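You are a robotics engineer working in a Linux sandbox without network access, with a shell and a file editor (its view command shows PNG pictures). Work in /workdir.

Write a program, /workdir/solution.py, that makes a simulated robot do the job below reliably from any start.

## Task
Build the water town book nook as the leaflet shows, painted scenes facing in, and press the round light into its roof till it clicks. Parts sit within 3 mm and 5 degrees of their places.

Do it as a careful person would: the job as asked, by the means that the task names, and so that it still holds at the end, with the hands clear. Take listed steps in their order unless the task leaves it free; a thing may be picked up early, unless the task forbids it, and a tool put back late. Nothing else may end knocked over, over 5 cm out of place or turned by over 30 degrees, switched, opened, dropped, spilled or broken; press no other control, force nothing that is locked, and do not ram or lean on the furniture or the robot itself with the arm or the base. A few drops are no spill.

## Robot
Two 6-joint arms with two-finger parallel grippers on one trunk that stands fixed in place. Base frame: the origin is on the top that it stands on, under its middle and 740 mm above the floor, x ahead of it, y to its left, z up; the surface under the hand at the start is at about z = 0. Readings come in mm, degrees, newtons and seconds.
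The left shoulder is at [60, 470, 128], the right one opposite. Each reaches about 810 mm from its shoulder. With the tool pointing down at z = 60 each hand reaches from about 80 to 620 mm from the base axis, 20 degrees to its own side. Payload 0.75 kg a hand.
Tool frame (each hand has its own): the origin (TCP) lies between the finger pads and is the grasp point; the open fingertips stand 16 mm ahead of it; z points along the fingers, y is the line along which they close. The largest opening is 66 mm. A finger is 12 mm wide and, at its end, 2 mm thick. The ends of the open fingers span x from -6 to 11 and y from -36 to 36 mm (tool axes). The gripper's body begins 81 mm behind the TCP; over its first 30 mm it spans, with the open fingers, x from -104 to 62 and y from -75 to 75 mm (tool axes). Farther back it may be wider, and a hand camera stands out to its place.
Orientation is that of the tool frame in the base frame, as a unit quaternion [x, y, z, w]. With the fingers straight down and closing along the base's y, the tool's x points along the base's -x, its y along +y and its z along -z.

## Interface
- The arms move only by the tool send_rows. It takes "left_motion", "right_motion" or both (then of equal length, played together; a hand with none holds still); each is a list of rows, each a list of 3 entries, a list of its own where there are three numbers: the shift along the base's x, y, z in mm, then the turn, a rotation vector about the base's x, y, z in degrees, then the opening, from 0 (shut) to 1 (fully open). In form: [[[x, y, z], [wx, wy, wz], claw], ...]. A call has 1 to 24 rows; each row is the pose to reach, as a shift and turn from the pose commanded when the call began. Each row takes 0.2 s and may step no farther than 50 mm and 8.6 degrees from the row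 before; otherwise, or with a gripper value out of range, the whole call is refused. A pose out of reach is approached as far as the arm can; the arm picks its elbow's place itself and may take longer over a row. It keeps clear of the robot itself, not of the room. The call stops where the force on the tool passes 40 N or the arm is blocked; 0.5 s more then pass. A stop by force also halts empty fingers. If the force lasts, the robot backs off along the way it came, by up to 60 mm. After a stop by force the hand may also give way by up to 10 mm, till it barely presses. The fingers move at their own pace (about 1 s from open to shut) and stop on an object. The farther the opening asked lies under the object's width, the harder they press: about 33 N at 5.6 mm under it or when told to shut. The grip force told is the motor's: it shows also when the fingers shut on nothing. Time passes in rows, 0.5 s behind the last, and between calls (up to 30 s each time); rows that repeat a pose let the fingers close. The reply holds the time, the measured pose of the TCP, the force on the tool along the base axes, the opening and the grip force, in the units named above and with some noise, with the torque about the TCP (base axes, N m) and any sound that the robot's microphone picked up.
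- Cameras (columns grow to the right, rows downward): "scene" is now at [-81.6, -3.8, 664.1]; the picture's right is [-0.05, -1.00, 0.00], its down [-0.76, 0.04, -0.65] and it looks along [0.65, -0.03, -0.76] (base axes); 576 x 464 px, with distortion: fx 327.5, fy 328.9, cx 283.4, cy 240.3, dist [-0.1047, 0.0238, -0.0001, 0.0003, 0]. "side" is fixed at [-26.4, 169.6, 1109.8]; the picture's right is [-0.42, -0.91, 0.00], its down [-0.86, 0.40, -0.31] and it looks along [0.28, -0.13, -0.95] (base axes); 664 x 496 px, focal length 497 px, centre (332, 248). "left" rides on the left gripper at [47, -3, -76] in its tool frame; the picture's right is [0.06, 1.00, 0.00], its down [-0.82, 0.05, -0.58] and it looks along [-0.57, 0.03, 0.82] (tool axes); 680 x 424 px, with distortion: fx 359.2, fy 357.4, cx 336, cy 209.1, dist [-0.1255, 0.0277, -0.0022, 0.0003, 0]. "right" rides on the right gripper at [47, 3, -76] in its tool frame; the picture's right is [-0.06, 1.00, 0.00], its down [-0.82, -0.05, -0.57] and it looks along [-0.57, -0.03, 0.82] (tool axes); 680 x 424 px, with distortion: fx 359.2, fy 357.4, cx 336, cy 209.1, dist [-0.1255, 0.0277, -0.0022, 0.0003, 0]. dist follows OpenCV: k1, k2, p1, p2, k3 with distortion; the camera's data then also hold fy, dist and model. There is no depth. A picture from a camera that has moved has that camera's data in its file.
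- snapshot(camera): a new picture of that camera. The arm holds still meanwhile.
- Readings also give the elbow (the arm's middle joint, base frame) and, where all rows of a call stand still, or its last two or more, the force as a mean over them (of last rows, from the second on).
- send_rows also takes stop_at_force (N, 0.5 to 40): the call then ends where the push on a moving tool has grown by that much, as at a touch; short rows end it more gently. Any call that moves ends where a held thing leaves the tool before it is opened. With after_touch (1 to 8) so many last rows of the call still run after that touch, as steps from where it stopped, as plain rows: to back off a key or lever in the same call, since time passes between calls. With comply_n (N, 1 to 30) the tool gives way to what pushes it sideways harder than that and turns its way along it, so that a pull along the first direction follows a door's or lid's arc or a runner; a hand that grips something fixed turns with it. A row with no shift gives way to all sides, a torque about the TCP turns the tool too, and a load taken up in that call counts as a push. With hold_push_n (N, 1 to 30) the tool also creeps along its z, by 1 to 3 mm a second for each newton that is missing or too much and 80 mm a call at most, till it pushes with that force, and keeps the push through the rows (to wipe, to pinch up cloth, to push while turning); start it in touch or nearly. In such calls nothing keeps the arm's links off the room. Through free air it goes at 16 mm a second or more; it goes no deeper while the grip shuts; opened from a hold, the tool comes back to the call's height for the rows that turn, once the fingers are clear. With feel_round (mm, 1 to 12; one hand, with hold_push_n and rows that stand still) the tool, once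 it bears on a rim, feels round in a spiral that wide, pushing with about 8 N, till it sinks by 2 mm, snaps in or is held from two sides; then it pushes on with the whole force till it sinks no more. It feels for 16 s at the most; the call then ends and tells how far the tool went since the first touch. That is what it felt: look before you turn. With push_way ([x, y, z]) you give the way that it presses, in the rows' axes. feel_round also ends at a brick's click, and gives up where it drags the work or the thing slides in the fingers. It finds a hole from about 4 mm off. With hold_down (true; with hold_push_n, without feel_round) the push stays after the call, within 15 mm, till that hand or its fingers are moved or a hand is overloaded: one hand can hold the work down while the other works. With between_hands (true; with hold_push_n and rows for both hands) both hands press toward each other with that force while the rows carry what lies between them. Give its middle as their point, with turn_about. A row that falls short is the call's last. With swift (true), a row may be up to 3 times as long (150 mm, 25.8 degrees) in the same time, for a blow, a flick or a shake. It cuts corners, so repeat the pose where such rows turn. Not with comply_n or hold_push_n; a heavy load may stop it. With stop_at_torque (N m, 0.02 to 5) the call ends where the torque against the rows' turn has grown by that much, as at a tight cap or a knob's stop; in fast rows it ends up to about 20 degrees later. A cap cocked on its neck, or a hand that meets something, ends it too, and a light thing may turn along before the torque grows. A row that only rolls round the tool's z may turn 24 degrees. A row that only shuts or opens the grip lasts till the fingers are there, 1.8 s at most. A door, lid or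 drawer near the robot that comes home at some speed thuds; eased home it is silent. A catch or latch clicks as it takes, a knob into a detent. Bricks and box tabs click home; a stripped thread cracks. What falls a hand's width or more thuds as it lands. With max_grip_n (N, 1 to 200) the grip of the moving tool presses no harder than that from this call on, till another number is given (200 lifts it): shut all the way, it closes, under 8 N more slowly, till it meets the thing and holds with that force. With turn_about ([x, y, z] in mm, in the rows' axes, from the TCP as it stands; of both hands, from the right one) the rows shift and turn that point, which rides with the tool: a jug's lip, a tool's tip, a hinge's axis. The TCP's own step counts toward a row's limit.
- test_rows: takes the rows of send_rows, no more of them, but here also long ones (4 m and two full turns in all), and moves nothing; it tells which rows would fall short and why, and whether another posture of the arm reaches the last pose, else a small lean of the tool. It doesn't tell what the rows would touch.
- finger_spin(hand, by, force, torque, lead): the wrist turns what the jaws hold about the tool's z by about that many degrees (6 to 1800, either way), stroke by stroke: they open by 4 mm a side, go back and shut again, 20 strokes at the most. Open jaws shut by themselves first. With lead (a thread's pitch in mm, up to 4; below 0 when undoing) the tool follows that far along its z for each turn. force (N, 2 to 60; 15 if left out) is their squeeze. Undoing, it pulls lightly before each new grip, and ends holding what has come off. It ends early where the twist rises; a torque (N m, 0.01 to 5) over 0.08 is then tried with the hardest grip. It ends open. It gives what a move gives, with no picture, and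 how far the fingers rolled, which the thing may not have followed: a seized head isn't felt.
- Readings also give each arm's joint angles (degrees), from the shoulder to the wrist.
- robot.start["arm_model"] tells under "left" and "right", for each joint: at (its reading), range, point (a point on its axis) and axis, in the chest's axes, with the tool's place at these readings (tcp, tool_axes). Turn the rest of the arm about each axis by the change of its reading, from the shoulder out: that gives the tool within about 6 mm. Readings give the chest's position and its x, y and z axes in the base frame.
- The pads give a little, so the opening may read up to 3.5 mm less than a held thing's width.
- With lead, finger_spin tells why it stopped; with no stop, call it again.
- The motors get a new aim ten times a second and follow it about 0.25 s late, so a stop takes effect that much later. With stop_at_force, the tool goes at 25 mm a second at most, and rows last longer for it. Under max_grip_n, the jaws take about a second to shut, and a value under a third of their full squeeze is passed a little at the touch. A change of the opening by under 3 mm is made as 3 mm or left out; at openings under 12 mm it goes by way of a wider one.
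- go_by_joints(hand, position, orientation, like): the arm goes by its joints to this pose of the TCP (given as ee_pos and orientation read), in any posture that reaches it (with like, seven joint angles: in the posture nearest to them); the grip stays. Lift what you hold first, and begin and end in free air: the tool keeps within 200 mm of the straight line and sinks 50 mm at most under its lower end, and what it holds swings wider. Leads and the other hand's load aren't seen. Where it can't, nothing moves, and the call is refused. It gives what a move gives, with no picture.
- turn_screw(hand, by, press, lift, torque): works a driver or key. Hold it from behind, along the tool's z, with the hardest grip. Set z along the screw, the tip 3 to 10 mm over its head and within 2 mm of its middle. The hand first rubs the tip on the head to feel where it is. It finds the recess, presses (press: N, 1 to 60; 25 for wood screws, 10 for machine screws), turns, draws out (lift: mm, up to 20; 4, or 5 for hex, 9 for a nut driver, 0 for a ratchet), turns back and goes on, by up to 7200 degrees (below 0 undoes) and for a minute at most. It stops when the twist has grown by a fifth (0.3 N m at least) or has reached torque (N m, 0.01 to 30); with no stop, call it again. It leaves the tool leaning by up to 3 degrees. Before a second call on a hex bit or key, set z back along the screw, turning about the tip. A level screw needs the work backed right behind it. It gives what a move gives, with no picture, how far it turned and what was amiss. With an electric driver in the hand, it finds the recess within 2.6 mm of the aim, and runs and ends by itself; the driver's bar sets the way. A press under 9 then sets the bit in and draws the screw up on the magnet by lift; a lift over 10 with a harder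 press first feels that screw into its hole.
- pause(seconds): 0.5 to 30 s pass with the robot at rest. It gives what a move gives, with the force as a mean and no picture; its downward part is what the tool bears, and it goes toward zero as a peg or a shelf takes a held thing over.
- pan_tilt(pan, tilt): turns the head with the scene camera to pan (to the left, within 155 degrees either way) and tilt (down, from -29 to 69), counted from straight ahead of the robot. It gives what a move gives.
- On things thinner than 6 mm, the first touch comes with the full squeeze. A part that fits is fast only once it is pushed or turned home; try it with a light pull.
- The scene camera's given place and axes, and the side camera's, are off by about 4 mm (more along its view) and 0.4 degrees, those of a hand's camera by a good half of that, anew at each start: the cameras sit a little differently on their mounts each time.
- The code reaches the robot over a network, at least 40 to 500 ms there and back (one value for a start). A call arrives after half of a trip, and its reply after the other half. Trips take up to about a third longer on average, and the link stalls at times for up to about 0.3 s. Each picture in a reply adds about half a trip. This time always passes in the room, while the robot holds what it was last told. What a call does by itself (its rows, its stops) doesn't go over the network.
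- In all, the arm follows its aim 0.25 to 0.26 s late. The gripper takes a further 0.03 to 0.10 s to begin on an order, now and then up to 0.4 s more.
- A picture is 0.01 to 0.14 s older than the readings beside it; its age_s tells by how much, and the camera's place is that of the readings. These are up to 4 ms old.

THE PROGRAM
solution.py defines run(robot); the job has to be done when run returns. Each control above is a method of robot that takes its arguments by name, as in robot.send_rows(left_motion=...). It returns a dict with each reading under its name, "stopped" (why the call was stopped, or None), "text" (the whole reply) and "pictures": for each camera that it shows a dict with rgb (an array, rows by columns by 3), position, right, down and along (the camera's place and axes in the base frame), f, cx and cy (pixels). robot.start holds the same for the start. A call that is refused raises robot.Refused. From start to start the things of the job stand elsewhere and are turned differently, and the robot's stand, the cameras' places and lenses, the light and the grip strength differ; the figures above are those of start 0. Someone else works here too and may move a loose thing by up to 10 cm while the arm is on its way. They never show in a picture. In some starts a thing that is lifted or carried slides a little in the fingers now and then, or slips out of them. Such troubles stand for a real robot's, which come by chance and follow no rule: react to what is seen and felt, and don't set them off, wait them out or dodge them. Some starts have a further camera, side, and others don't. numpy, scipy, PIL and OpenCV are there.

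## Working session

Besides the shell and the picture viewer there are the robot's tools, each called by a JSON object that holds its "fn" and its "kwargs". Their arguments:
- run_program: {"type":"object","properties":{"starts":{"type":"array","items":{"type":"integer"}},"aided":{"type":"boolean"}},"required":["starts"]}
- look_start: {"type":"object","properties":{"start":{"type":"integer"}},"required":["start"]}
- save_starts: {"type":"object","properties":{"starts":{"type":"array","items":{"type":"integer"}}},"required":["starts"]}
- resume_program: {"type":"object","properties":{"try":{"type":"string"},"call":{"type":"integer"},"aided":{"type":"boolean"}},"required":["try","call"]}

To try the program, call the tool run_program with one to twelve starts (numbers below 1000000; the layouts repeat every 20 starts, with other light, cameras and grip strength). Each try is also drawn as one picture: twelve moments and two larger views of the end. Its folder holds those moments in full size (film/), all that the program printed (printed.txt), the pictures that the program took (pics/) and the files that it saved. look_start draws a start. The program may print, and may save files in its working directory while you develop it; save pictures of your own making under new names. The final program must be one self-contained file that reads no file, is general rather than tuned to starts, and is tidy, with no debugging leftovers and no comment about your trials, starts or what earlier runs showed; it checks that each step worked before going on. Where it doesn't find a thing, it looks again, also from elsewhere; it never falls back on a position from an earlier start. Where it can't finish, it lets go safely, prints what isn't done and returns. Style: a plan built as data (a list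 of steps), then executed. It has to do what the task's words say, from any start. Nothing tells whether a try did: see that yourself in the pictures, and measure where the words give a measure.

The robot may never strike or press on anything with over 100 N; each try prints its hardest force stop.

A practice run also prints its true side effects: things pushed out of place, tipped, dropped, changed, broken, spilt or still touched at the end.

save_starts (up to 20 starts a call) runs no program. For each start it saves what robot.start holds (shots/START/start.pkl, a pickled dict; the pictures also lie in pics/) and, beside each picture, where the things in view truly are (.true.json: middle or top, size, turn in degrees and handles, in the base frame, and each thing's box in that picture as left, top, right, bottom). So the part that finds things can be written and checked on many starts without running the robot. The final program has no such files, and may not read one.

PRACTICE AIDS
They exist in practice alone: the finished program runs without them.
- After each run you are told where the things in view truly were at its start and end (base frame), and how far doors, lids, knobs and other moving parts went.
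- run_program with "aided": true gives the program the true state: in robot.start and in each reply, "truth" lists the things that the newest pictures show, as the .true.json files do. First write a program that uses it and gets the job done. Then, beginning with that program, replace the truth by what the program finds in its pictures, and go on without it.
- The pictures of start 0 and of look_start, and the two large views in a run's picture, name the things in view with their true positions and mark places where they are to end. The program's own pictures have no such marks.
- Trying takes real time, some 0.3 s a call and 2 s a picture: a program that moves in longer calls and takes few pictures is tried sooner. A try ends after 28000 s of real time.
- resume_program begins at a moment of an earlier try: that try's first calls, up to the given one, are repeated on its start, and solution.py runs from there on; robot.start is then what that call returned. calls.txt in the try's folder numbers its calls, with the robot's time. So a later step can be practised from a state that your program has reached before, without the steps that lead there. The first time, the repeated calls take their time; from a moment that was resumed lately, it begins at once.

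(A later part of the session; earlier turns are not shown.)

```bash
cd /workdir && cat src/a_geom.py src/b_kin.py src/c_shape.py
```

```text
"""Builds the water town book nook. Lengths are in mm, poses are 4 x 4 matrices."""
import functools
import itertools
from dataclasses import dataclass, field

import cv2
import numpy as np
from scipy.sparse.csgraph import dijkstra
from scipy.spatial import ConvexHull
from scipy.spatial.transform import Rotation

DEG = np.pi / 180
HANDS = ("left", "right")
OTHER = {"left": "right", "right": "left"}
RNG = np.random.default_rng(1)


class Trouble(Exception):
    """A step did not work."""


class Stopped(Trouble):
    """A move ended early."""


# ------------------------------------------------------------------ poses

def frame(rotation=np.eye(3), position=(0, 0, 0)):
    pose = np.eye(4)
    pose[:3, :3] = rotation
    pose[:3, 3] = position
    return pose


def shift(x=0, y=0, z=0):
    return frame(position=(x, y, z))


def spin(axis, angle):
    """Rotation matrices about a coordinate axis, for one angle or an array of them (radians)."""
    i = "xyz".index(axis)
    j, k = (i + 1) % 3, (i + 2) % 3
    matrix = np.zeros(np.shape(angle) + (3, 3))
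    matrix[..., i, i] = 1
    matrix[..., j, j] = matrix[..., k, k] = np.cos(angle)
    matrix[..., k, j] = np.sin(angle)
    matrix[..., j, k] = -np.sin(angle)
    return matrix


def turn(axis, degrees):
    return frame(spin(axis, degrees * DEG))


def inv(pose):
    return frame(pose[:3, :3].T, -pose[:3, :3].T @ pose[:3, 3])


def apply(pose, points):
    return np.asarray(points) @ pose[:3, :3].T + pose[:3, 3]


def unit(vectors):
    return vectors / np.maximum(np.linalg.norm(vectors, axis=-1, keepdims=True), 1e-9)


def nudge(six):
    """The pose of a shift and a rotation vector."""
    return frame(cv2.Rodrigues(np.asarray(six[3:], float))[0], six[:3])


def as_six(pose):
    return np.r_[pose[:3, 3], Rotation.from_matrix(pose[:3, :3]).as_rotvec()]


def gap(a, b):
    """How far two poses lie apart, in mm and in degrees."""
    six = as_six(inv(a) @ b)
    return np.linalg.norm(six[:3]), np.linalg.norm(six[3:]) / DEG


def blend(a, b, share):
    return a @ nudge(share * as_six(inv(a) @ b))


def heading(pose):
    return np.arctan2(pose[1, 0] - pose[0, 1], pose[0, 0] + pose[1, 1]) / DEG


# ------------------------------------------------------------------ the arms' kinematics

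UPPER_ARM = np.array([60.0, 0, 300])
FOREARM, HAND_LENGTH = 300.0, 199.7
JOINT_LOW = np.array([-170, -95, 10, -168, 14, -168]) * DEG
JOINT_HIGH = np.array([170, 66, 165, 168, 121, 168]) * DEG
DOWN = turn("y", 180)


def chain(shoulder, joints):
    """Frames of upper arm, forearm, wrist link and tool, for an array of joint angles."""
    q = np.moveaxis(np.asarray(joints), -1, 0)
    upper = spin("z", q[0]) @ spin("y", q[1])
    fore = upper @ spin("y", q[2])
    link = fore @ spin("z", q[3]) @ spin("y", q[4])
    elbow = shoulder + upper @ UPPER_ARM
    wrist = elbow + FOREARM * fore[..., 2]
    tip = wrist + HAND_LENGTH * link[..., 2]
    poses = np.zeros((4,) + q[0].shape + (4, 4))
    poses[..., 3, 3] = 1
    for pose, rotation, position in zip(poses, (upper, fore, link, link @ spin("z", q[5])),
                                        (shoulder, elbow, wrist, tip)):
        pose[..., :3, :3] = rotation
        pose[..., :3, 3] = position
    return poses


def solve_joints(shoulder, tools):
    """Joint angles for an array of tool poses; not a number where the wrist is out of reach."""
    wrist = tools[..., :3, 3] - HAND_LENGTH * tools[..., :3, 2] - shoulder
    x, y, z = np.moveaxis(wrist, -1, 0)
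    reach, upper = np.linalg.norm(wrist, axis=-1), np.linalg.norm(UPPER_ARM)
    slope = np.arctan2(np.hypot(x, y), z)
    with np.errstate(invalid="ignore"):
        rise = np.arccos((upper**2 + reach**2 - FOREARM**2) / (2 * upper * reach))
        fall = np.arccos((FOREARM**2 + reach**2 - upper**2) / (2 * FOREARM * reach))
    waist = np.arctan2(y, x)
    lift = slope - rise - np.arctan2(UPPER_ARM[0], UPPER_ARM[2])
    rest = np.swapaxes(spin("z", waist) @ spin("y", slope + fall), -1, -2) @ tools[..., :3, :3]
    return np.stack([waist, lift, slope + fall - lift,
                     np.arctan2(rest[..., 1, 2], rest[..., 0, 2]),
                     np.arccos(np.clip(rest[..., 2, 2], -1, 1)),
                     np.arctan2(rest[..., 2, 1], -rest[..., 2, 0])], axis=-1)


def joint_room(joints):
    """Degrees left to the nearest end of a joint's working range."""
    room = np.minimum(joints - JOINT_LOW, JOINT_HIGH - joints).min(axis=-1) / DEG
    return np.nan_to_num(room, nan=-99)


# ------------------------------------------------------------------ shapes

def block(x, y, z):
    """Corners of a box. Each extent is a (from, to) pair, or a width about zero."""
    spans = [s if np.ndim(s) else (-s / 2, s / 2) for s in (x, y, z)]
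    return np.array(list(itertools.product(*spans)), float)


def circle(radius, z, sides=32, at=(0, 0)):
    angles = np.arange(sides) * 2 * np.pi / sides
    return np.c_[at[0] + radius * np.cos(angles), at[1] + radius * np.sin(angles), np.full(sides, z)]


def turned(profile, sides=32, at=(0, 0)):
    """Corners of a round body, from (radius, height) pairs."""
    return np.vstack([circle(radius, z, sides, at) for radius, z in profile])


def tapered(profile, at=(0, 0)):
    """Corners of a square body, from (width, height) pairs."""
    return np.vstack([block(width, width, (z, z)) for width, z in profile]) + (*at, 0)


def slab(outline, thickness):
    """Corners of a sheet that lies across the x axis, from (y, z) pairs."""
    return np.array([(x, y, z) for x in (-thickness / 2, thickness / 2) for y, z in outline], float)


def mirrored(outline):
    return list(outline) + [(-y, z) for y, z in reversed(outline)]


def rectangle(x, y, z):
    """Outline of a flat box, corner after corner."""
    corners = np.unique(block(x, y, z), axis=0)
    return corners[[0, 1, 3, 2]]


def hull_of(corners):
    """Face planes (normal, offset) and edges (two ends, two faces) of a convex body."""
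    hull = ConvexHull(corners)
    _, first, face = np.unique(np.round(hull.equations * (300, 300, 300, 10)), axis=0,
                               return_index=True, return_inverse=True)
    edges = [(*np.delete(simplex, k), face[i], face[j])
             for i, simplex in enumerate(hull.simplices) for k, j in enumerate(hull.neighbors[i])
             if face[i] < face[j]]
    return hull.equations[first], np.array(edges)


class Shape:
    """Convex solids, with points along all the edges that a camera may see.

    A solid is (corners, colour). A coat (facing, from height, colour) repaints the faces that look
    one way. A mark is a flat figure on a face: (outline, facing, colour inside, colour around).
    """

    def __init__(self, solids, marks=(), coats=(), spacing=2.0):
        self.solids = [corners for corners, _ in solids]
        self.corners = np.vstack(self.solids)
        self.middle = (self.corners.min(0) + self.corners.max(0)) / 2
        self.half = self.corners.max(0) - self.middle
        self.radius = np.linalg.norm(self.corners - self.middle, axis=1).max()
        hulls = [hull_of(corners) for corners in self.solids]
        self.planes = np.vstack([planes for planes, _ in hulls])
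        self.starts = np.cumsum([0] + [len(planes) for planes, _ in hulls[:-1]])
        paints = np.array([PAINT[colour] for _, colour in solids])
        lines = [(corners[a], corners[b], planes[[f, g], :3], corners.mean(0), paints[[k, k]], k)
                 for k, (corners, (planes, edges)) in enumerate(zip(self.solids, hulls))
                 for a, b, f, g in edges]
        lines += [(a, b, [facing, facing], outline.mean(0), [PAINT[inside], PAINT[around]], -1)
                  for outline, facing, inside, around in marks
                  for a, b in zip(outline, np.roll(outline, 1, axis=0))]
        a, b, faces, within, colours, owner = (np.array(column) for column in zip(*lines))
        length = np.linalg.norm(b - a, axis=1)
        count = np.ceil(length / spacing).astype(int)
        line = np.repeat(np.arange(len(a)), count)
        share = np.concatenate([(np.arange(n) + 0.5) / n for n in count])
        points = a[line] + share[:, None] * (b - a)[line]
        twins = (paints == colours[line, :1]) & (np.arange(len(solids)) != owner[line, None])
        seam = np.zeros(len(line), bool)
        for one, two in (faces[line].swapaxes(0, 1), faces[line, ::-1].swapaxes(0, 1)):
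            seam |= (((self.depths(points + 0.2 * one - 0.3 * two) < 0) & twins).any(1)
                     & (self.depths(points + 0.2 * one + 0.3 * two) > 0).all(1))
        keep = (~seam | (owner[line] < 0)) & (self.depths(points) > -0.3).all(1)
        line, self.points = line[keep], points[keep]
        self.along, self.length = unit(b - a)[line], (length / count)[line]
        self.faces, self.within, self.colours = faces[line], within[line], colours[line]
        self.marked = owner[line] < 0
        self.sharp = (self.faces[:, 0] * self.faces[:, 1]).sum(1) < 0.6
        self.widths = np.full(self.colours.shape, 1e6)
        for facing, height, colour in coats:
            covered = (self.points[:, 2] >= height) & ~self.marked
            coated = (self.faces @ facing > 0.99) & covered[:, None]
            self.colours[coated] = PAINT[colour]
            self.widths[coated[:, ::-1]] = np.ptp(self.corners @ facing)

    def depths(self, points):
        """How far each point lies outside each solid (below zero: inside)."""
        heights = points @ self.planes[:, :3].T + self.planes[:, 3]
        return np.maximum.reduceat(heights, self.starts, axis=1)

    def distances(self, points, care):
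        """At least how far each point is from the shape; coarse beyond the distances cared for."""
        distance = np.linalg.norm(np.maximum(np.abs(points - self.middle) - self.half, 0), axis=1)
        near = distance < care
        exact = self.depths(points[near]).min(1)
        distance[near] = np.where(exact < 0, exact, np.maximum(exact, distance[near]))
        return distance

    def hides(self, eye, points, swell=0.0):
        """Which points lie behind this shape, seen from the eye."""
        rays = points - eye
        towards = self.middle - eye
        nearest = np.clip(rays @ towards / (rays**2).sum(1), 0, 1)
        hidden = np.linalg.norm(nearest[:, None] * rays - towards, axis=1) < self.radius + swell + 1
        slope = (rays[hidden] @ self.planes[:, :3].T).astype(np.float32)
        slope[np.abs(slope) < 1e-6] = 1e-6
        cross = (swell - self.planes[:, 3] - self.planes[:, :3] @ eye).astype(np.float32) / slope
        enter = np.maximum.reduceat(np.where(slope < 0, cross, 0), self.starts, axis=1)
        leave = np.minimum.reduceat(np.where(slope > 0, cross, 1), self.starts, axis=1)
        hidden[hidden] = (np.maximum(enter, 0) < np.minimum(leave, 1)).any(1)
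        return hidden
```

```bash
cd /workdir && cat src/d_kit.py
```

```text
# ------------------------------------------------------------------ the kit

# Each paint as it looks lit and shaded, in a picture balanced on the plinth's paving.
PALETTE = {
    "any": ((255, 255, 255), (9, 9, 9)),
    "paving": ((185, 186, 180), (120, 120, 115)),
    "canal": ((85, 155, 190), (55, 105, 130)),
    "dark": ((75, 55, 45), (20, 14, 11)),
    "green": ((100, 160, 75), (65, 110, 50)),
    "red": ((180, 65, 58), (100, 30, 26)),
    "orange": ((175, 125, 80), (115, 80, 50)),
    "yellow": ((228, 203, 95), (150, 130, 55)),
    "hull": ((145, 105, 85), (70, 45, 25)),
    "slate": ((90, 92, 96), (30, 30, 30)),
    "ply": ((110, 88, 74), (50, 35, 24)),
    "pine": ((180, 145, 108), (80, 58, 35)),
    "gold": ((205, 165, 65), (120, 90, 25)),
    "leaf": ((85, 135, 65), (30, 58, 20)),
    "bark": ((95, 75, 62), (42, 31, 22)),
    "white": ((205, 207, 203), (85, 82, 75)),
    "grey": ((135, 140, 145), (80, 84, 88)),
    "night": ((50, 65, 105), (22, 28, 48)),
    "stone": ((158, 160, 160), (80, 78, 72)),
    "lacquer": ((145, 45, 38), (60, 20, 16)),
    "beam": ((106, 84, 76), (48, 32, 25)),
    "roof": ((95, 99, 110), (30, 31, 35)),
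    "ring": ((78, 80, 86), (15, 16, 19)),
    "board": ((160, 153, 130), (100, 95, 80)),
    "finger": ((80, 80, 80), (14, 14, 14)),
    "jade": ((55, 110, 80), (25, 60, 40)),
    "brick": ((140, 95, 68), (75, 50, 35)),
    "plaster": ((175, 177, 168), (100, 100, 92)),
    "moon": ((195, 190, 145), (120, 115, 85)),
    "hill": ((42, 65, 72), (18, 28, 30)),
    "paper": ((205, 205, 203), (130, 130, 128)),
}
PAINT = {name: index for index, name in enumerate(PALETTE)}
COLOURS = np.array(list(PALETTE.values()), np.float32) / 255

UP, FRONT, BACK = np.array([(0, 0, 1), (-1, 0, 0), (1, 0, 0)])
BOARD_TOP, PLINTH_TOP, PEG, PANEL_TOP = 9, 31, 14, 150
HOLES = {"green": (47, 26), "red": (52, -27), "orange": (-40, 4), "yellow": (-46, -31)}
BRIDGE_X, END_SLOT, SIDE_SLOT = 4, 78, 50


def plinth_shape():
    """The plinth. Its frame is the middle of its top, with x towards the far end of the canal."""
    marks = []
    for side in (-1, 1):
        marks += [(rectangle(8.2, 76.6, 0) + (side * END_SLOT, 0, 0), UP, "dark", "any"),
                  (rectangle(121.2, 8.2, 0) + (0, side * SIDE_SLOT, 0), UP, "dark", "paving"),
                  (rectangle(11.25, 11.25, 0) + (BRIDGE_X, side * 30, 0), UP, "dark", "paving")]
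    for colour, at in HOLES.items():
        marks += [(rectangle(11.25, 11.25, 0) + (*at, 0), UP, "dark", colour),
                  (circle(11.1, 0, 24, at), UP, colour, "any")]
    return Shape([(block(180, 124, (-22, 0)), "dark")], marks, [(UP, -1, "paving")], spacing=3)


def board_shape():
    """The board that the plinth is let into, with its holders, in the plinth's frame."""
    holders = [((22, 22, 12), at) for at in
               [(15, 135), (15, 205), (-65, 135), (-65, 205), (-70, -125), (-70, -185)]]
    for side in (-1, 1):
        holders += [((24, 6, 47), (20, -155 + 50 * side)),
                    ((22, 16, 18), (155, 135 + 26 * side)), ((22, 16, 18), (155, 285 + 26 * side)),
                    ((16, 22, 18), (30 + 42 * side, 385)), ((16, 22, 18), (40 + 42 * side, -385)),
                    ((30, 138, 6), (82 * side, 0))]
    top = BOARD_TOP - PLINTH_TOP
    solids = [(block(x, y, (top, top + z)) + (*at, 0), "pine") for (x, y, z), at in holders]
    return Shape([(block((-110, 190), 840, (-PLINTH_TOP, top)), "board")] + solids, spacing=5)


def leaflet_shape():
    """The leaflet on its stand; its frame is the middle of its lower edge."""
    side = [(0, 0), (0, 4), (148, 265), (152, 265), (193, 0)]
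    return Shape([(np.array([(x, y, z) for x, z in side for y in (-210, 210)], float), "paper")], spacing=6)


def peg(colour="ply", at=(0, 0)):
    return tapered([(8, 0), (8, PEG)], at), colour


def pagoda_shape():
    solids = [peg(), (turned([(3.2, 87), (3.2, 93), (1, 100)], 12), "gold")]
    for tier in range(4):
        z, room, eave = PEG + 17.9 * tier, 24.2 - 3.3 * tier, 34.6 - 2.86 * tier
        ridge = (room - 3.3, z + 16.7) if tier < 3 else (7, 87)
        solids += [(tapered([(room, max(z - 1.2, PEG)), (room, z + 12.5)]), "lacquer"),
                   (tapered([(eave, z + 12.5), (eave, z + 13.3), ridge]), "slate")]
    return Shape(solids)


def tree_shape():
    return Shape([peg("pine"), (turned([(8, PEG), (4.6, 19.2)], 16), "bark"),
                  (turned([(4.6, 19.2), (3.85, 48.5)], 16), "bark"),
                  (turned([(15.5, 48.5), (17.5, 52), (17.3, 80), (11.6, 90), (4.5, 96)], 24), "leaf")])


def bridge_shape():
    angles = np.radians([0, 22.5, 45, 67.5, 90])
    arch = np.c_[18 * np.cos(angles), PEG + 20 * np.sin(angles)]
    deck = np.c_[arch[:, 0], np.interp(arch[:, 0], (13, 40), (46, 28))]
    pieces = [[arch[0], (40, PEG), (40, 28), deck[0]]]
    pieces += [[*arch[k:k + 2], *deck[k:k + 2]] for k in range(4)]
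    solids = [(slab(np.array(piece) * (side, 1), 20), "stone") for piece in pieces for side in (-1, 1)]
    return Shape(solids + [peg(at=(0, -30)), peg(at=(0, 30))])


def boat_shape():
    hull = np.vstack([block(44, 8, (PEG, 23)), block(20, 18, (PEG, 23))])
    canopy = slab(mirrored([(8, 23), (8, 30.2), (5.2, 35), (2, 37)]), 18)
    return Shape([peg(), (hull, "hull"), (canopy, "slate")])


def lamp_shape():
    tiers = [(12.8, PEG, 18.3, "slate"), (5.5, 18.3, 59.3, "slate"), (14, 59.3, 75, "gold"), (14.2, 75, 78, "slate")]
    return Shape([peg()] + [(block(width, width, (low, high)), colour) for width, low, high, colour in tiers])


def ring_on_face(radius, height):
    return circle(radius, -2.5, 40)[:, [2, 0, 1]] + (0, 0, height)


def end_panel_shape(marks, coats):
    """Sky or gate. A panel stands across the x axis, with its painted face towards -x."""
    solids = [(block(5, 73.5, (0, PEG)), "ply"), (block(5, 105, (PEG, 164)), "ply")]
    return Shape(solids, marks, coats + [(BACK, 0, "any")], spacing=3)


def wall_shape(houses, back):
    solids = [(block(5, 118, (0, PEG)), "ply"), (block(5, 150, (PEG, 152)), "ply")]
    top = np.array([(75, 152), (75, 164), (6.6, 164), (4.4, 161), (4.4, 152)])
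    solids += [(slab(top * (side, 1), 5), "ply") for side in (-1, 1)]
    coats = [(FRONT, 0, "slate"), (FRONT, 25, houses), (FRONT, 125, "night"), (BACK, 0, back)]
    return Shape(solids, (), coats, spacing=3)


def beam_shape():
    solids = [(block(8, 105, (32.3, 44)), "beam"), (slab(mirrored([(43, 26.4), (47, 32.3)]), 8), "beam")]
    lantern = [(3, 0), (7.5, 4.5), (7.5, 13.5), (3, 18)]
    return Shape(solids + [(turned(lantern, 16, (0, y)), "red") for y in (-26, 0, 26)])


def roof_shape():
    return Shape([(block(175, 119, (0, 14)), "roof"), (turned([(25, 14), (25, 28)]), "ring")],
                 [(circle(20.5, 28), UP, "any", "ring")], spacing=3)


def light_shape():
    return Shape([(turned([(18, 0), (20, 2), (20, 24.3), (18.3, 26)]), "white")],
                 [(circle(9.1, 26), UP, "grey", "white")])


@dataclass
class Grip:
    """A way to take a part: the fingers close on a point, along the y axis turned by each of the turns."""
    point: tuple
    width: float
    turns: tuple = (90, 270)
    leans: tuple = tuple(range(0, 71, 10))
    reaches: tuple = (8,)
    penalty: float = 0.0

    def poses(self):
        """The tool's poses in the part's frame, and what speaks against each."""
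        return [(shift(*self.point) @ turn("z", about) @ turn("y", lean) @ DOWN @ turn("z", flip)
                 @ shift(-PAD_MIDDLE, 0, reach - FINGER_TIP), self.penalty + (lean / 45) ** 2)
                for about in self.turns for lean in self.leans for flip in (0, 180) for reach in self.reaches
                if lean or not flip]


@dataclass(eq=False)
class Part:
    """A part of the kit: how it looks, where it belongs, and where it was last seen."""
    name: str
    shape: Shape
    keys: tuple  # the paints by which it is spotted
    place: np.ndarray = None  # in the plinth's frame
    turns: tuple = (0,)  # turns about its upright axis that make no difference
    grips: tuple = ()
    rests: tuple = (np.eye(4),)  # the ways it may lie on the table
    tips: tuple = ((0, 0, 0),)  # the points that have to meet their holes
    depth: float = PEG
    aside: tuple = (0, 0)  # it comes down this far beside its place, clear of its neighbours
    pose: np.ndarray = None
    spread: np.ndarray = None
    state: str = "loose"


def kit():
    """The parts, by name."""
    def at(x, y, z=-PEG, about=0):
        return shift(x, y, z) @ turn("z", about)

    half, quarters, round_about = (0, 180), (0, 90, 180, 270), tuple(range(0, 360, 15))
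    upright, steep = np.eye(4), tuple(range(0, 91, 10))
    end_grips = [Grip((0, y, 156), 5, reaches=(10,), penalty=abs(y) / 15) for y in (0, -15, 15)]
    wall_grips = [Grip((0, y, 152), 5, reaches=(12,), penalty=abs(y) / 15) for y in (0, -18, 18)]
    end_tips, wall_tips = [((0, -y, 0), (0, y, 0)) for y in (36, 59)]
    sky = end_panel_shape([(ring_on_face(18.8, 118.5), FRONT, "moon", "night")],
                          [(FRONT, 0, "hill"), (FRONT, 50, "night")])
    gate = end_panel_shape([(ring_on_face(51.4, 88), FRONT, "slate", "plaster"),
                            (ring_on_face(45.3, 88), FRONT, "any", "slate")],
                           [(FRONT, 0, "slate"), (FRONT, 22, "plaster")])
    parts = [
        Part("plinth", plinth_shape(), ("canal",), np.eye(4), state="placed"),
        Part("leaflet", leaflet_shape(), ("paper",)),
        Part("tree", tree_shape(), ("leaf",), at(*HOLES["green"]), quarters,
             [Grip((0, 0, 67), 35, round_about, steep, (7,))],
             [turn("y", 90) @ turn("z", roll) for roll in (0, 30, 60)] + [upright]),
        Part("pagoda", pagoda_shape(), ("lacquer", "slate"), at(*HOLES["red"]), quarters,
             [Grip((0, 0, 80.5), 26, quarters, steep, (10,))], [upright, turn("y", 94.6)]),
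        Part("bridge", bridge_shape(), ("stone",), at(BRIDGE_X, 0), half,
             [Grip((0, y, 41), 20, leans=steep, reaches=(6,), penalty=abs(y) / 8) for y in (0, -6, 6)]
             + [Grip((0, 0, 40), 12, (0, 180), (90,), (6,), 9)],
             [upright, turn("y", 90)], ((0, -30, 0), (0, 30, 0))),
        Part("boat", boat_shape(), ("hull", "slate"), at(*HOLES["orange"]), half,
             [Grip((0, 0, 24), 18, half, reaches=(6,)), Grip((0, 0, 21), 44, leans=steep, reaches=(4,), penalty=2)],
             [upright, turn("x", 90)]),
        Part("lamp", lamp_shape(), ("gold",), at(*HOLES["yellow"]), quarters,
             [Grip((0, 0, 68), 14, quarters, steep, (8, 4))], [upright, turn("y", 90)]),
        Part("sky", sky, ("night",), at(END_SLOT, 0), grips=end_grips, tips=end_tips, aside=(8, 0)),
        Part("green wall", wall_shape("plaster", "jade"), ("plaster", "jade"), at(0, SIDE_SLOT, about=90),
             grips=wall_grips, tips=wall_tips, aside=(-8, 8)),
        Part("red wall", wall_shape("brick", "lacquer"), ("brick", "lacquer"), at(0, -SIDE_SLOT, about=-90),
             grips=wall_grips, tips=wall_tips, aside=(-8, -8)),
        Part("gate", gate, ("plaster",), at(-END_SLOT, 0), grips=end_grips, tips=end_tips, aside=(-10, 0)),
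        Part("beam", beam_shape(), ("beam", "red"), at(0, 0, PANEL_TOP - 44), half,
             [Grip((0, 0, 37), 8, leans=steep)], [upright, turn("y", 96)],
             ((0, -50, 32), (0, 50, 32)), depth=12),
        Part("roof", roof_shape(), ("roof",), at(0, 0, PANEL_TOP - 8), half,
             [Grip((0, 0, 23), 50, round_about, reaches=(6, 3))],
             tips=[(x, y, 0) for x in (-80, 80) for y in (-52, 52)], depth=8),
        Part("light", light_shape(), ("white",), at(0, 0, PANEL_TOP + 6), round_about,
             [Grip((0, 0, 22), 40, round_about, reaches=(5, 2))], [upright, turn("x", 180), turn("x", 90)]),
    ]
    return {part.name: part for part in parts}
```

```bash
cd /workdir && cat src/e_vision.py src/f_body.py
```

```text
# ------------------------------------------------------------------ pictures

def look_up(image, pixels):
    """Values of an image at an array of (column, row) places."""
    places = np.ascontiguousarray(pixels, np.float32).reshape(len(pixels), -1, 2)
    values = cv2.remap(image, places, None, cv2.INTER_LINEAR, borderMode=cv2.BORDER_CONSTANT)
    return values.reshape(pixels.shape[:-1] + image.shape[2:])


def likeness(seen, paints):
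    """From 0 to 1: may these colours be those paints, somewhere between shaded and lit?"""
    lit, shaded = COLOURS[paints, 0], COLOURS[paints, 1]
    share = np.clip((seen.sum(-1) - shaded.sum(-1)) / (lit - shaded).sum(-1), 0, 1)
    paint = shaded + share[..., None] * (lit - shaded)
    light = (seen * paint).sum(-1) / (paint * paint).sum(-1) + 1e-3
    tint = np.linalg.norm(seen - light[..., None] * paint, axis=-1) / (np.linalg.norm(seen, axis=-1) + 0.15)
    return np.where(paints == PAINT["any"], 1, 1 / (1 + (tint / 0.09) ** 2 + (np.log(light) / 0.4) ** 2) ** 2)


class Picture:
    """A picture with its lens distortion taken out, and the camera's pose as read."""

    def __init__(self, data, gain=(1, 1, 1)):
        height, width = data["rgb"].shape[:2]
        self.focal = float(data["f"])
        self.centre = np.array([data["cx"] + 36, data["cy"] + 20])
        self.size = np.array([width + 72, height + 40])
        lens = np.array([[self.focal, 0, data["cx"]], [0, data.get("fy", self.focal), data["cy"]], [0, 0, 1]])
        plain = np.array([[self.focal, 0, self.centre[0]], [0, self.focal, self.centre[1]], [0, 0, 1]])
        maps = cv2.initUndistortRectifyMap(lens, np.array(data.get("dist", np.zeros(5)), float), None,
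                                           plain, tuple(self.size.tolist()), cv2.CV_32FC1)
        self.rgb = cv2.remap(np.ascontiguousarray(data["rgb"], np.uint8), *maps, cv2.INTER_CUBIC,
                             borderMode=cv2.BORDER_REPLICATE)
        self.valid = ((maps[0] > 3) & (maps[0] < width - 4) & (maps[1] > 3) & (maps[1] < height - 4))
        self.valid[[0, -1]] = self.valid[:, [0, -1]] = False
        axes = np.array([data["right"], data["down"], data["along"]], float).T
        self.read = frame(Rotation.from_matrix(axes).as_matrix(), data["position"])
        self.balance(gain)

    def balance(self, gain):
        self.colours = cv2.GaussianBlur(self.rgb * (np.array(gain, np.float32) / 255), (0, 0), 0.8)

    def pixels(self, points):
        """Where points, given in the camera's frame, appear."""
        return self.focal * points[..., :2] / np.maximum(points[..., 2:], 1) + self.centre

    def shows(self, pixels):
        column, row = np.moveaxis(np.clip(np.rint(pixels), 0, self.size - 1).astype(int), -1, 0)
        return self.valid[row, column]


class Edges:
    """The edge points of a shape that a camera sees, with their normals in the picture."""

    def __init__(self, picture, shape, pose, screens=(), most=500):
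        """pose leads from the shape to the camera; screens are (shape, pose, swell) in the way."""
        eye = inv(pose)[:3, 3]
        facing = np.einsum("nj,nkj->nk", unit(eye - shape.points), shape.faces)
        front, back = facing.max(1), facing.min(1)
        index = np.flatnonzero(np.where(shape.marked, front > 0.2, (front > 0) & ((back <= 0) | shape.sharp)))
        points = apply(pose, shape.points[index])
        index = index[(points[:, 2] > 20) & picture.shows(picture.pixels(points))]
        thinning = max(1, round(len(index) / most / 1.5))
        index = index[::thinning]
        index = index[~shape.hides(eye, shape.points[index], -0.2)]
        for screen, screen_pose, swell in screens:
            into = inv(screen_pose)
            index = index[~screen.hides(into[:3, 3], apply(into @ pose, shape.points[index]), swell)]
        main, marked = facing[index].argmax(1), shape.marked[index]
        fold = (back[index] > 0) & ~marked
        self.points = apply(pose, shape.points[index])
        broad = shape.widths[index] * facing[index] * picture.focal / self.points[:, 2:] > 4
        colours = np.where(broad, shape.colours[index], PAINT["any"])
        self.inside = np.choose(main, colours.T)
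        self.outside = np.where(marked | fold, np.choose(1 - main, colours.T), PAINT["any"])
        self.crease = fold & (shape.colours[index, 0] == shape.colours[index, 1])
        self.pixels = picture.pixels(self.points)
        run = picture.pixels(self.points + 0.1 * shape.along[index] @ pose[:3, :3].T) - self.pixels
        normals = unit(run[:, ::-1] * (1, -1))
        within = np.where(fold[:, None], shape.points[index] - shape.faces[index, 1 - main], shape.within[index])
        inward = picture.pixels(apply(pose, within)) - self.pixels
        self.normals = normals * np.where((inward * normals).sum(1) > 0, -1, 1)[:, None]
        self.weight = (np.minimum(10 * np.linalg.norm(run, axis=1) * shape.length[index] * thinning, 12)
                       * np.where(self.crease, 0.35, 1))
        x, y, z = self.points.T
        self.lever = picture.focal / z[:, None] * np.c_[
            self.normals, -(self.normals[:, 0] * x + self.normals[:, 1] * y) / z]

    def __len__(self):
        return len(self.points)

    def evidence(self, picture, reach):
        """Along each normal: the offsets of the steps in colour, and how well each suits this edge."""
        steps = np.arange(-reach - 3, reach + 4)
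        places = self.pixels[:, None] + steps[:, None] * self.normals[:, None]
        side = 1.2 * self.normals[:, None, ::-1] * (1, -1)
        before, after = look_up(picture.colours, places - side), look_up(picture.colours, places + side)
        seen = (before + after + look_up(picture.colours, places)) / 3
        slope = np.linalg.norm(seen[:, 2:] - seen[:, :-2], axis=-1)
        low, here, high = slope[:, 1:-3], slope[:, 2:-2], slope[:, 3:-1]
        askew = np.linalg.norm(after - before, axis=-1)[:, 3:-3]
        inner, outer = (seen[:, :-6] + seen[:, 1:-5]) / 2, (seen[:, 6:] + seen[:, 5:-1]) / 2
        floor = 0.02 + 0.025 * np.linalg.norm(inner + outer, axis=-1)
        strength = here**2 / (here**2 + floor**2 + 3 * askew**2) * ((here >= low) & (here > high))
        strength *= 0.03 + 0.97 * likeness(inner, self.inside[:, None])
        strength *= 0.03 + 0.97 * likeness(outer, self.outside[:, None])
        strength *= picture.shows(places[:, 3:-3])
        offsets = steps[3:-3] + np.clip(0.5 * (high - low) / np.maximum(2 * here - low - high, 1e-6), -0.5, 0.5)
        best = np.argsort(-strength, axis=1)[:, :5]
        return np.take_along_axis(offsets, best, 1), np.take_along_axis(strength, best, 1)


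# ------------------------------------------------------------------ fitting shapes to pictures

class Unknown:
    """A pose to be found, with a first guess and how far that may be off (own axes; mm, degrees)."""

    def __init__(self, pose, mm=None, degrees=None, spread=None):
        self.pose, self.guess = pose.copy(), pose.copy()
        if spread is None:
            spread = np.diag(np.r_[np.broadcast_to(mm, 3), np.broadcast_to(degrees, 3) * DEG] ** 2)
        self.doubt = self.spread = spread


def links_of(links):
    """The pose at the end of a row of poses, and the pose of each unknown among them."""
    pose, places = np.eye(4), []
    for link in links:
        pose = pose @ (link.pose if isinstance(link, Unknown) else link)
        if isinstance(link, Unknown):
            places.append((link, pose))
    return pose, places


@dataclass
class Sight:
    """One shape in one picture. Camera, shape and screens each lie at the end of a row of poses."""
    picture: Picture
    camera: list
    shape: Shape
    links: list
    screens: list = field(default_factory=list)
    match: float = 0.0
    length: float = 0.0

    def edges(self, most=500):
        back = inv(links_of(self.camera)[0])
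        screens = [(shape, back @ links_of(links)[0], swell) for shape, links, swell in self.screens]
        return Edges(self.picture, self.shape, back @ links_of(self.links)[0], screens, most)

    def slopes(self, edges, unknowns):
        """How each edge point moves along its normal as the unknowns change."""
        camera, camera_places = links_of(self.camera)
        points, lever = apply(camera, edges.points), edges.lever @ camera[:3, :3].T
        slopes = np.zeros((len(edges), len(unknowns), 6))
        for sign, places in ((-1, camera_places), (1, links_of(self.links)[1])):
            for unknown, pose in places:
                if unknown in unknowns:
                    slopes[:, unknowns.index(unknown)] += sign * np.c_[
                        lever @ pose[:3, :3], np.cross(points - pose[:3, 3], lever) @ pose[:3, :3]]
        return slopes.reshape(len(edges), 6 * len(unknowns))


def fit(sights, unknowns, reaches=(10, 4, 3)):
    """Moves the unknowns till the shapes' edges lie on those of the pictures."""
    size = 6 * len(unknowns)
    firmness = np.zeros((size, size))
    for k, unknown in enumerate(unknowns):
        firmness[6 * k:6 * k + 6, 6 * k:6 * k + 6] = np.linalg.inv(unknown.doubt)
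    for reach in reaches:
        found = [(sight, sight.edges()) for sight in sights]
        for sight in sights:
            sight.match = sight.length = 0.0
        found = [(sight, edges) for sight, edges in found if len(edges)]
        if not found:
            return
        slopes = np.vstack([sight.slopes(edges, unknowns) for sight, edges in found])
        weight = np.concatenate([edges.weight for _, edges in found]) / 8
        offsets, strength = map(np.vstack, zip(*(edges.evidence(sight.picture, reach) for sight, edges in found)))
        drift = np.concatenate([as_six(inv(unknown.guess) @ unknown.pose) for unknown in unknowns])

        def settle(change, widths):
            for width in widths:
                miss = offsets - (slopes @ change)[:, None]
                chance = strength * np.exp(-0.5 * (miss / width) ** 2)
                total = chance.sum(1)
                trust = weight * total / (total + 0.12) / (0.25 + 0.5 * width**2)
                pull = (chance * miss).sum(1) / (total + 1e-9)
                normal = slopes.T @ (trust[:, None] * slopes) + firmness
                change = change + np.linalg.solve(normal, slopes.T @ (trust * pull) - firmness @ (drift + change))
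            close = (strength * np.exp(-0.5 * (offsets - (slopes @ change)[:, None]) ** 2)).max(1)
            worth = 3 * weight @ close - 0.5 * (drift + change) @ firmness @ (drift + change)
            return worth, change, normal, close

        trials = [settle(np.zeros(size), np.geomspace(reach / 2.5, 0.9, 8))]
        if reach > 5:
            scatter = np.linalg.inv(firmness + slopes.T @ slopes / len(slopes) * 8 / reach**2)
            starts = RNG.multivariate_normal(np.zeros(size), scatter, 300, method="eigh")
            some = slice(None, None, max(1, len(slopes) // 250))
            miss = offsets[some] - (starts @ slopes[some].T)[..., None]
            promise = (strength[some] / (1 + (miss / 2) ** 2)).max(-1) @ weight[some]
            trials += [settle(starts[k], np.geomspace(2.2, 0.9, 7)) for k in np.argsort(-promise)[:6]]
        _, change, normal, close = max(trials, key=lambda trial: trial[0])
        spread = np.linalg.inv(normal)
        for k, unknown in enumerate(unknowns):
            unknown.pose = unknown.pose @ nudge(change[6 * k:6 * k + 6])
            unknown.spread = spread[6 * k:6 * k + 6, 6 * k:6 * k + 6]
        for (sight, edges), part in zip(found, np.split(close, np.cumsum([len(e) for _, e in found])[:-1])):
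            counted = edges.weight * ~edges.crease
            sight.length = counted.sum()
            sight.match = counted @ np.minimum(part / 0.5, 1) / max(sight.length, 1e-9)


def slide(sight, span, stride=2):
    """Searches the picture around a sight for its outline: (agreement, shift in pixels)."""
    edges = sight.edges(90)
    if len(edges) < 8:
        return 0.0, np.zeros(2)
    steps = np.arange(-span, span + 1, stride)
    shifts = np.stack(np.meshgrid(steps, steps), -1).reshape(-1, 2)
    keep = ~edges.crease
    places = edges.pixels[keep, None] + shifts
    across = (1 + 0.8 * stride) * edges.normals[keep, None]
    inner, outer = look_up(sight.picture.colours, places - across), look_up(sight.picture.colours, places + across)
    step = ((inner - outer) ** 2).sum(-1)
    agree = (0.25 + 0.75 * step / (step + 0.01)) * likeness(inner, edges.inside[keep, None])
    agree *= likeness(outer, edges.outside[keep, None])
    score = edges.weight[keep] @ agree / edges.weight[keep].sum()
    return score.max(), shifts[score.argmax()].astype(float)


# ------------------------------------------------------------------ the robot's body

FULL_OPENING, FINGER_TIP, PAD_MIDDLE = 66, 16, 2.7
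FINGER = np.array([(16, -2.4, 7.8, 0, 2), (-60, -23.2, 25.5, 4, 26)])  # z, then from and to in x and y
PALM = Shape([(block((-26, 30), 150, (-113, -81)), "finger"), (block(60, 62, (-215, -113)), "finger"),
              (block((-104, -26), 48, (-138, -92)), "finger"), (block((30, 62), 22, (-100, -64)), "finger")], spacing=50)
FOREARM_SHAPE = Shape([(block(56, 84, (-30, FOREARM + 20)), "finger")], spacing=50)
UPPER_ARM_SHAPE = Shape([(block((-30, 30), 90, (0, 300)), "finger"), (block((-30, 85), 90, (270, 330)), "finger")],
                        spacing=50)
FOOT = Shape([(turned([(105, -128), (105, -105), (70, -55), (70, 25)], 12), "finger")], spacing=50)
MAST = Shape([(turned([(62, 0), (62, 60), (45, 90)], 12, (-10, 0)), "finger"),
              (block((-130, 25), 70, (0, 600)), "finger")], spacing=50)
PALM_BALLS = np.array([(x, y, -97, 22) for x in (-10, 14) for y in (-58, -29, 0, 29, 58)]
                      + [(-82, 0, -112, 34), (-48, 0, -125, 28), (47, 0, -82, 20)]
                      + [(0, 0, z, 42) for z in (-135, -168, -200)], float)
FOREARM_BALLS = np.array([(0, 0, z, 45) for z in range(0, 280, 45)], float)


@functools.cache
def finger_shape(opening):
    """Both fingers, at an opening in whole millimetres."""
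    base = (-81, -23.2, 20, 4, 26)
    return Shape([(np.vstack([block((back, front), side * (opening / 2 + np.array([inner, outer])), (z, z))
                              for z, back, front, inner, outer in [*FINGER, base]]), "finger")
                  for side in (-1, 1)], spacing=3)


@functools.cache
def hand_balls(opening):
    """Balls (centre, radius) that fill the gripper, in the tool's frame."""
    balls = []
    for z in (15, 12, 8, 3, -3, -10, -18, -28, -40, -54, -70):
        back, front, inner, outer = (np.interp(z, FINGER[::-1, 0], FINGER[::-1, k]) for k in range(1, 5))
        radius = (outer - inner) / 2
        balls += [(x, side * (opening / 2 + inner + radius), z, radius * 1.1)
                  for x in np.linspace(back + 0.7 * radius, front - 0.7 * radius, 3) for side in (-1, 1)]
    return np.vstack([balls, PALM_BALLS])


@functools.cache
def cover(shape):
    """Points all over a shape."""
    axes = [np.linspace(-half, half, 1 + 2 * int(np.ceil(half / 14))) for half in shape.half]
    grid = np.stack(np.meshgrid(*axes), -1).reshape(-1, 3) + shape.middle
    points = np.vstack([shape.points, grid[shape.depths(grid).min(1) < 0.1]])
    points = points[np.argsort(-np.linalg.norm(points - shape.middle, axis=1))]
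    return points[np.unique(np.round(points / 9), axis=0, return_index=True)[1]]


def load_balls(shape, hold):
    """Balls that cover a held shape; hold is its pose in the tool's frame."""
    return np.c_[apply(hold, cover(shape)), np.ones(len(cover(shape)))]
```

```bash
cd /workdir && cat src/g_room.py src/h_arm.py
```

```text
# ------------------------------------------------------------------ the room and ways through it

TABLE = ((40, 770), (-640, 640))
LEVERS = np.array([620, 560, 480, 230, 280, 140])  # how far a joint's turn moves the hand, at most
SAFE_HEIGHT = 125
WALL = Shape([(block((TABLE[0][1] + 20, 1200), 2400, (0, 1200)), "any")], spacing=500)
UNSEEN_TALL = Shape([(block((170, 900), 1300, (0, 178)), "any"), (block((540, 900), 1300, (0, 270)), "any")],
                    spacing=500)
UNSEEN_LOW = Shape([(block((130, 900), 1300, (0, 100)), "any")], spacing=500)


class Room:
    """All that is known to stand on the table."""

    def __init__(self):
        self.parts = kit()
        self.plinth = self.parts["plinth"]
        self.board = board_shape()
        self.arms = {}

    def things(self, without=()):
        """(shape, pose) of the board and of each part that is not in a hand."""
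        things = [(part.shape, part.pose) for part in self.parts.values()
                  if part.pose is not None and part.state != "held" and part not in without]
        return things + [(self.board, self.plinth.pose)] * (self.plinth.pose is not None)

    def obstacles(self, arm, without=()):
        missing = [part.shape.half[2] for part in self.parts.values() if part.pose is None and part not in without]
        unseen = [UNSEEN_TALL if max(missing) > 60 else UNSEEN_LOW] if missing else []
        fixed = [(shape, np.eye(4)) for shape in [WALL, MAST] + unseen]
        feet = [(FOOT, shift(*shoulder)) for shoulder in SHOULDERS.values()]
        return self.things(without) + fixed + feet + arm.other.body()

    def floor(self, points):
        """The height of the board or the table under some points."""
        if self.plinth.pose is None:
            return np.full(np.shape(points)[:-1], BOARD_TOP)
        local = apply(inv(self.plinth.pose), points) - self.board.middle
        return np.where((np.abs(local[..., :2]) < self.board.half[:2]).all(-1), BOARD_TOP, 0)

    def put_down(self, shape, pose):
        """The pose moved up or down till the shape touches what is under it."""
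        corners = apply(pose, shape.corners)
        return shift(z=(self.floor(corners) - corners[:, 2]).max()) @ pose


def clearance(obstacles, centres, radii, care=30):
    """For each set of balls, the least distance to the table and the obstacles, up to care."""
    points, radii = centres.reshape(-1, 3), np.tile(radii, len(centres))
    room = np.minimum(points[:, 2] - radii, care)
    if len(points):
        low, high = (points - radii[:, None]).min(0) - care, (points + radii[:, None]).max(0) + care
        for shape, pose in obstacles:
            middle, half = apply(pose, shape.middle), np.abs(pose[:3, :3]) @ shape.half
            if (middle + half > low).all() and (middle - half < high).all():
                room = np.minimum(room, shape.distances(apply(inv(pose), points), radii + room) - radii)
    return room.reshape(centres.shape[:2]).min(1, initial=care)


def carry(poses, balls):
    """The centres of balls that ride on each of some poses."""
    return balls[:, :3] @ poses[:, :3, :3].swapaxes(1, 2) + poses[:, None, :3, 3]


def straight(start, end, step):
    """Joint angles from one posture to another, so that the hand moves by about a step at most."""
    count = int(np.linalg.norm((end - start) * LEVERS) / step) + 1
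    return np.linspace(start, end, count + 1)


def route(arm, goal, margin):
    """Postures that lead the arm to the goal, clear of everything and high where it can; or None."""
    obstacles, ends = arm.room.obstacles(arm), np.array([arm.joints, goal])
    at_ends = np.minimum(arm.clearance(ends, obstacles, care=margin), margin) - 1.5

    def needed(joints):
        away = np.linalg.norm((joints[:, None] - ends) * LEVERS, axis=-1)
        return np.minimum((at_ends + 0.12 * np.maximum(away - 15, 0)).min(1), margin - 0.1)

    def lifted(tool):
        inward = unit((arm.shoulder - tool[:3, 3]) * (1, 1, 0))
        return [shift(*(up * UP + back * way)) @ tool for up in (0, 35, 80, 140, 210)
                for back, way in ((0, inward), (60, -tool[:3, 2]), (70, inward), (160, inward)) if up or back]

    nodes = np.vstack([ends, arm.solve(np.array([pose for tool in arm.tool(ends) for pose in lifted(tool)]))])
    for count in (25, 120, 300):
        share = RNG.uniform(size=(count, 1))
        spare = share * ends[0] + (1 - share) * ends[1] + RNG.normal(size=(count, 6)) * count**0.5 * 2 * DEG
        spare[:, 1] -= RNG.uniform(0, 40, count) * DEG
        nodes = np.vstack([nodes, spare])
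        usable = joint_room(nodes) > 0
        usable[usable] = arm.clearance(nodes[usable], obstacles, care=margin) > needed(nodes[usable])
        usable[:2] = True
        nodes = nodes[usable]
        lowest = arm.lowest(nodes)
        places = arm.tool(nodes)[:, :2, 3]
        sweep = np.linalg.norm(places[:, None] - places, axis=-1) + 80 * np.abs(nodes[:, None] - nodes)[..., 3:].sum(-1)
        cost = (70 + np.linalg.norm((nodes[:, None] - nodes) * LEVERS, axis=-1)
                + sweep * np.maximum(SAFE_HEIGHT - np.minimum(lowest[:, None], lowest), 0) / 20)
        free = set()
        for _ in range(2 * count):
            lengths, before = dijkstra(cost, indices=1, return_predecessors=True)
            if np.isinf(lengths[0]):
                break
            way = [0]
            while way[-1] != 1:
                way.append(before[way[-1]])
            for a, b in zip(way, way[1:]):
                steps = straight(nodes[a], nodes[b], 0.7 * margin)
                if (a, b) not in free and (arm.clearance(steps, obstacles, care=margin) < needed(steps)).any():
                    cost[a, b] = cost[b, a] = np.inf
                    break
                free.add((a, b))
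            else:
                return nodes[way]
    return None


# ------------------------------------------------------------------ the arms

SHOULDERS = {"left": np.array([60.0, 470, 128]), "right": np.array([60.0, -470, 128])}
MOUNTS = {"left": nudge([46.6, -3, -76, *np.radians([-28.11, -26.45, 83.65])]),
          "right": nudge([46.6, 3, -76, *np.radians([-26.85, -28.52, 90.22])])}
FRICTION = np.array([0.0, 0.0, 0.0, 0.0, 0.0, 0.0]) * DEG
DROOP = np.array([0.0, 0.0, 0.0, 0.0, 0.0, 0.0]) * DEG


def weight_on_joints(joints):
    """About the torque (N m) with which the arm's own weight turns each joint."""
    upper, fore, link, tool = chain(np.zeros(3), joints)
    elbow, wrist = fore[..., :3, 3], link[..., :3, 3]
    hand = 0.009 * 100 * tool[..., :3, 2]
    lower = hand + 0.013 * (wrist - elbow)
    whole = lower + 0.021 * elbow
    return np.stack([(np.cross(moment, -UP) * axis).sum(-1) for moment, axis in (
        (0 * hand, UP), (whole, upper[..., :3, 1]), (lower, fore[..., :3, 1]),
        (hand, fore[..., :3, 2]), (hand, link[..., :3, 1]), (0 * hand, UP))], -1)


class Calibration:
    """How an arm truly stands for given readings, learnt from what its camera sees.

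    The values are the joints' offsets, the shoulder's shift, the camera's slip on its mount,
    and how far the joints give under weight.
    """
    DOUBT = np.r_[np.full(6, 2 * DEG), 6, 6, 1.5, 2, 2, 2.5, np.full(3, 0.3 * DEG), np.array([0.1, 0.15, 0.5]) * DEG]
    NOISE = np.diag(np.r_[np.full(3, 0.5), np.full(3, 0.12 * DEG)] ** 2)

    def __init__(self, hand):
        self.hand = hand
        self.values, self.spread = np.zeros(len(self.DOUBT)), np.diag(self.DOUBT**2)
        self.seen, self.mount_seen = [], None

    def offsets(self, read, values=None):
        values = self.values if values is None else values
        return values[:6] + weight_on_joints(read) * values[[15, 15, 16, 17, 17, 17]]

    def shoulder(self, values=None):
        return SHOULDERS[self.hand] + (self.values if values is None else values)[6:9]

    def mount(self, values=None):
        return MOUNTS[self.hand] @ nudge((self.values if values is None else values)[9:15])

    def camera(self, read, values=None):
        return chain(self.shoulder(values), read + self.offsets(read, values))[3] @ self.mount(values)

    def misses(self, read, cameras):
        """How the cameras lie off those that the values give, and how that changes with each value."""
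        def miss(values):
            off = np.linalg.inv(cameras) @ self.camera(read, values)
            return np.c_[off[:, :3, 3], Rotation.from_matrix(off[:, :3, :3]).as_rotvec()]

        here, steps = miss(self.values), 0.01 * self.DOUBT
        return here, np.stack([miss(self.values + step) - here for step in np.diag(steps)], -1) / steps

    def doubt(self, read):
        slopes = self.misses(read[None], self.camera(read)[None])[1][0]
        return slopes @ self.spread @ slopes.T + self.NOISE

    def learn(self, read=None, camera=None):
        """Takes in a camera pose that was found at these readings."""
        if camera is not None:
            self.seen.append((read, camera.pose, np.linalg.inv(camera.spread + self.NOISE)))
        for _ in range(3):
            normal, pull = np.diag(self.DOUBT**-2), -self.values / self.DOUBT**2
            if self.mount_seen is not None:
                slip, firmness = self.mount_seen
                normal[9:15, 9:15] += firmness
                pull[9:15] += firmness @ (slip - self.values[9:15])
            if self.seen:
                reads, cameras, firmness = map(np.array, zip(*self.seen))
                misses, slopes = self.misses(reads, cameras)
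                firmness /= 1 + np.einsum("ni,nij,nj->n", misses, firmness, misses)[:, None, None] / 25
                normal += np.einsum("nia,nij,njb->ab", slopes, firmness, slopes)
                pull -= np.einsum("nia,nij,nj->a", slopes, firmness, misses)
            self.spread = np.linalg.inv(normal)
            self.values = self.values + self.spread @ pull


class Arm:
    """One arm. Joint angles and poses are the true ones, unless they are called read or aimed."""

    def __init__(self, robot, hand, room):
        self.robot, self.hand, self.room = robot, hand, room
        self.calibration = Calibration(hand)
        self.local = np.zeros(6)  # what the last look showed the calibration to lack here
        self.trim = np.zeros(6)  # what the last moves showed the aim to lack
        self.way = np.zeros(6)  # the way that each joint last went
        self.claw, self.load, self.hold = 1.0, None, None
        self.take_in(robot.start)
        self.aim = chain(SHOULDERS[hand], self.read)[3]
        room.arms[hand] = self

    # What the arm is like

    @property
    def other(self):
        return self.room.arms[OTHER[self.hand]]

    @property
    def shoulder(self):
        return self.calibration.shoulder()

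    @property
    def joints(self):
        return self.read + self.calibration.offsets(self.read) + self.local

    @property
    def pose(self):
        return self.tool(self.joints)

    def tool(self, joints):
        return chain(self.shoulder, joints)[3]

    def solve(self, tools):
        return solve_joints(self.shoulder, tools)

    def body(self):
        """(shape, pose) of the arm's links and of what it holds."""
        upper, fore, _, tool = chain(self.shoulder, self.joints)
        body = [(UPPER_ARM_SHAPE, upper), (FOREARM_SHAPE, fore), (PALM, tool),
                (finger_shape(round(self.opening)), tool)]
        return body + ([(self.load.shape, tool @ self.hold)] if self.load else [])

    def balls(self, opening=None):
        if opening is not None:
            return hand_balls(round(opening))
        balls = hand_balls(round(self.opening))
        return np.vstack([balls, load_balls(self.load.shape, self.hold)]) if self.load else balls

    def lowest(self, joints):
        balls = self.balls()
        return (carry(self.tool(joints), balls)[..., 2] - balls[:, 3]).min(1)

    def clearance(self, joints, obstacles, opening=None, care=30):
        """The room left in each posture. With an opening given, for the bare hand opened so far."""
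        _, fore, _, tool = chain(self.shoulder, joints)
        balls = self.balls(opening)
        centres = np.concatenate([carry(tool, balls), carry(fore, FOREARM_BALLS)], axis=1)
        room = clearance(obstacles, centres, np.r_[balls[:, 3], FOREARM_BALLS[:, 3]], care)
        outer = carry(np.linalg.inv(fore) @ tool, PALM_BALLS[:-3])
        outer[..., 2] = np.maximum(outer[..., 2] - FOREARM + 20, 0)
        folded = (np.linalg.norm(outer, axis=-1) - PALM_BALLS[:-3, 3]).min(1) < 36
        return np.where(folded, -1, room)

    # Readings

    def take_in(self, reply):
        reading = frame(Rotation.from_quat(reply[f"{self.hand}_orientation"]).as_matrix(),
                        reply[f"{self.hand}_ee_pos"])
        self.read = solve_joints(SHOULDERS[self.hand], reading)
        self.opening = reply[f"{self.hand}_gripper_width"]
        self.force = np.array(reply[f"{self.hand}_wrist_force"])

    def stands_at(self, tool):
        """Takes in where a look has shown the tool to be."""
        change = self.solve(tool) - self.joints
        if np.abs(change).max() < 8 * DEG:
            self.local = self.local + change

    # Moving

    def aimed(self, joints, way):
        """The joint angles to aim at, so that soft joints going that way come to rest at these."""
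        read = joints - self.calibration.offsets(joints) - self.local
        return read - DROOP * weight_on_joints(read) + FRICTION * way + self.trim

    def send(self, aims, **options):
        """Plays a row of aimed joint angles. Returns the last reply."""
        poses = list(chain(SHOULDERS[self.hand], np.array(aims))[3])
        rows, last = [], self.aim
        for pose in poses:
            mm, degrees = gap(last, pose)
            count = int(max(mm / 46, degrees / 8)) + 1
            rows += [blend(last, pose, (k + 1) / count) for k in range(count)]
            last = pose
        for first in range(0, len(rows), 24):
            some = rows[first:first + 24]
            motion = [[(pose[:3, 3] - self.aim[:3, 3]).tolist(),
                       Rotation.from_matrix(pose[:3, :3] @ self.aim[:3, :3].T).as_rotvec(degrees=True).tolist(),
                       self.claw] for pose in some]
            reply = self.robot.send_rows(**{f"{self.hand}_motion": motion}, **options)
            for arm in self.room.arms.values():
                arm.take_in(reply)
            self.aim = some[-1]
            if reply["stopped"]:
                self.aim = chain(SHOULDERS[self.hand], self.aimed(self.joints, 0))[3]
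                raise Stopped(f"the {self.hand} arm stopped: {reply['stopped']}")
        return reply

    def follow(self, path, rest=2):
        """Moves through a row of postures, the first of which is where the arm stands."""
        aims = []
        for before, joints in zip(path, path[1:]):
            self.way = np.clip(self.way + (joints - before) / (0.05 * DEG), -1, 1)
            aims.append(self.aimed(joints, self.way))
        return self.send(aims + aims[-1:] * rest)

    def travel(self, goal, margin=20):
        """Goes to a posture by a free route."""
        corners = route(self, goal, margin)
        if corners is None:
            raise Trouble(f"the {self.hand} arm finds no free way")
        path = [corners[0]]
        for start, end in zip(corners, corners[1:]):
            (mm, degrees), swing = gap(*self.tool(np.array([start, end]))), np.abs(end - start).max() / DEG
            count = int(max(mm / 36, degrees / 6.5, swing / 6.5, np.linalg.norm((end - start) * LEVERS) / 60)) + 2
            share = np.linspace(0, 1, count + 1)[1:, None]
            path += list(start + (share - 0.1 * np.sin(2 * np.pi * share)) * (end - start))
        self.follow(np.array(path), rest=3)

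    def line(self, start, end, step=8):
        """Joint angles along the straight line between two poses of the tool."""
        mm, degrees = gap(start, end)
        shares = np.linspace(0, 1, int(max(mm / step, 4 * degrees / step)) + 2)
        return self.solve(np.array([frame(blend(start, end, share)[:3, :3],
                                          start[:3, 3] + share * (end - start)[:3, 3]) for share in shares]))

    def glide(self, goal, step=12, rest=2):
        """Moves the tool straight to a pose, by a step a row."""
        path = self.line(self.pose, goal, step)
        if joint_room(path).min() < -4 or np.abs(np.diff(path, axis=0)).max() > 40 * DEG:
            raise Trouble(f"the {self.hand} arm cannot go straight there")
        return self.follow(path, rest)

    def open_to(self, width):
        self.claw = float(np.clip(width / FULL_OPENING, 0, 1))
        self.send([solve_joints(SHOULDERS[self.hand], self.aim)] * 3)
```

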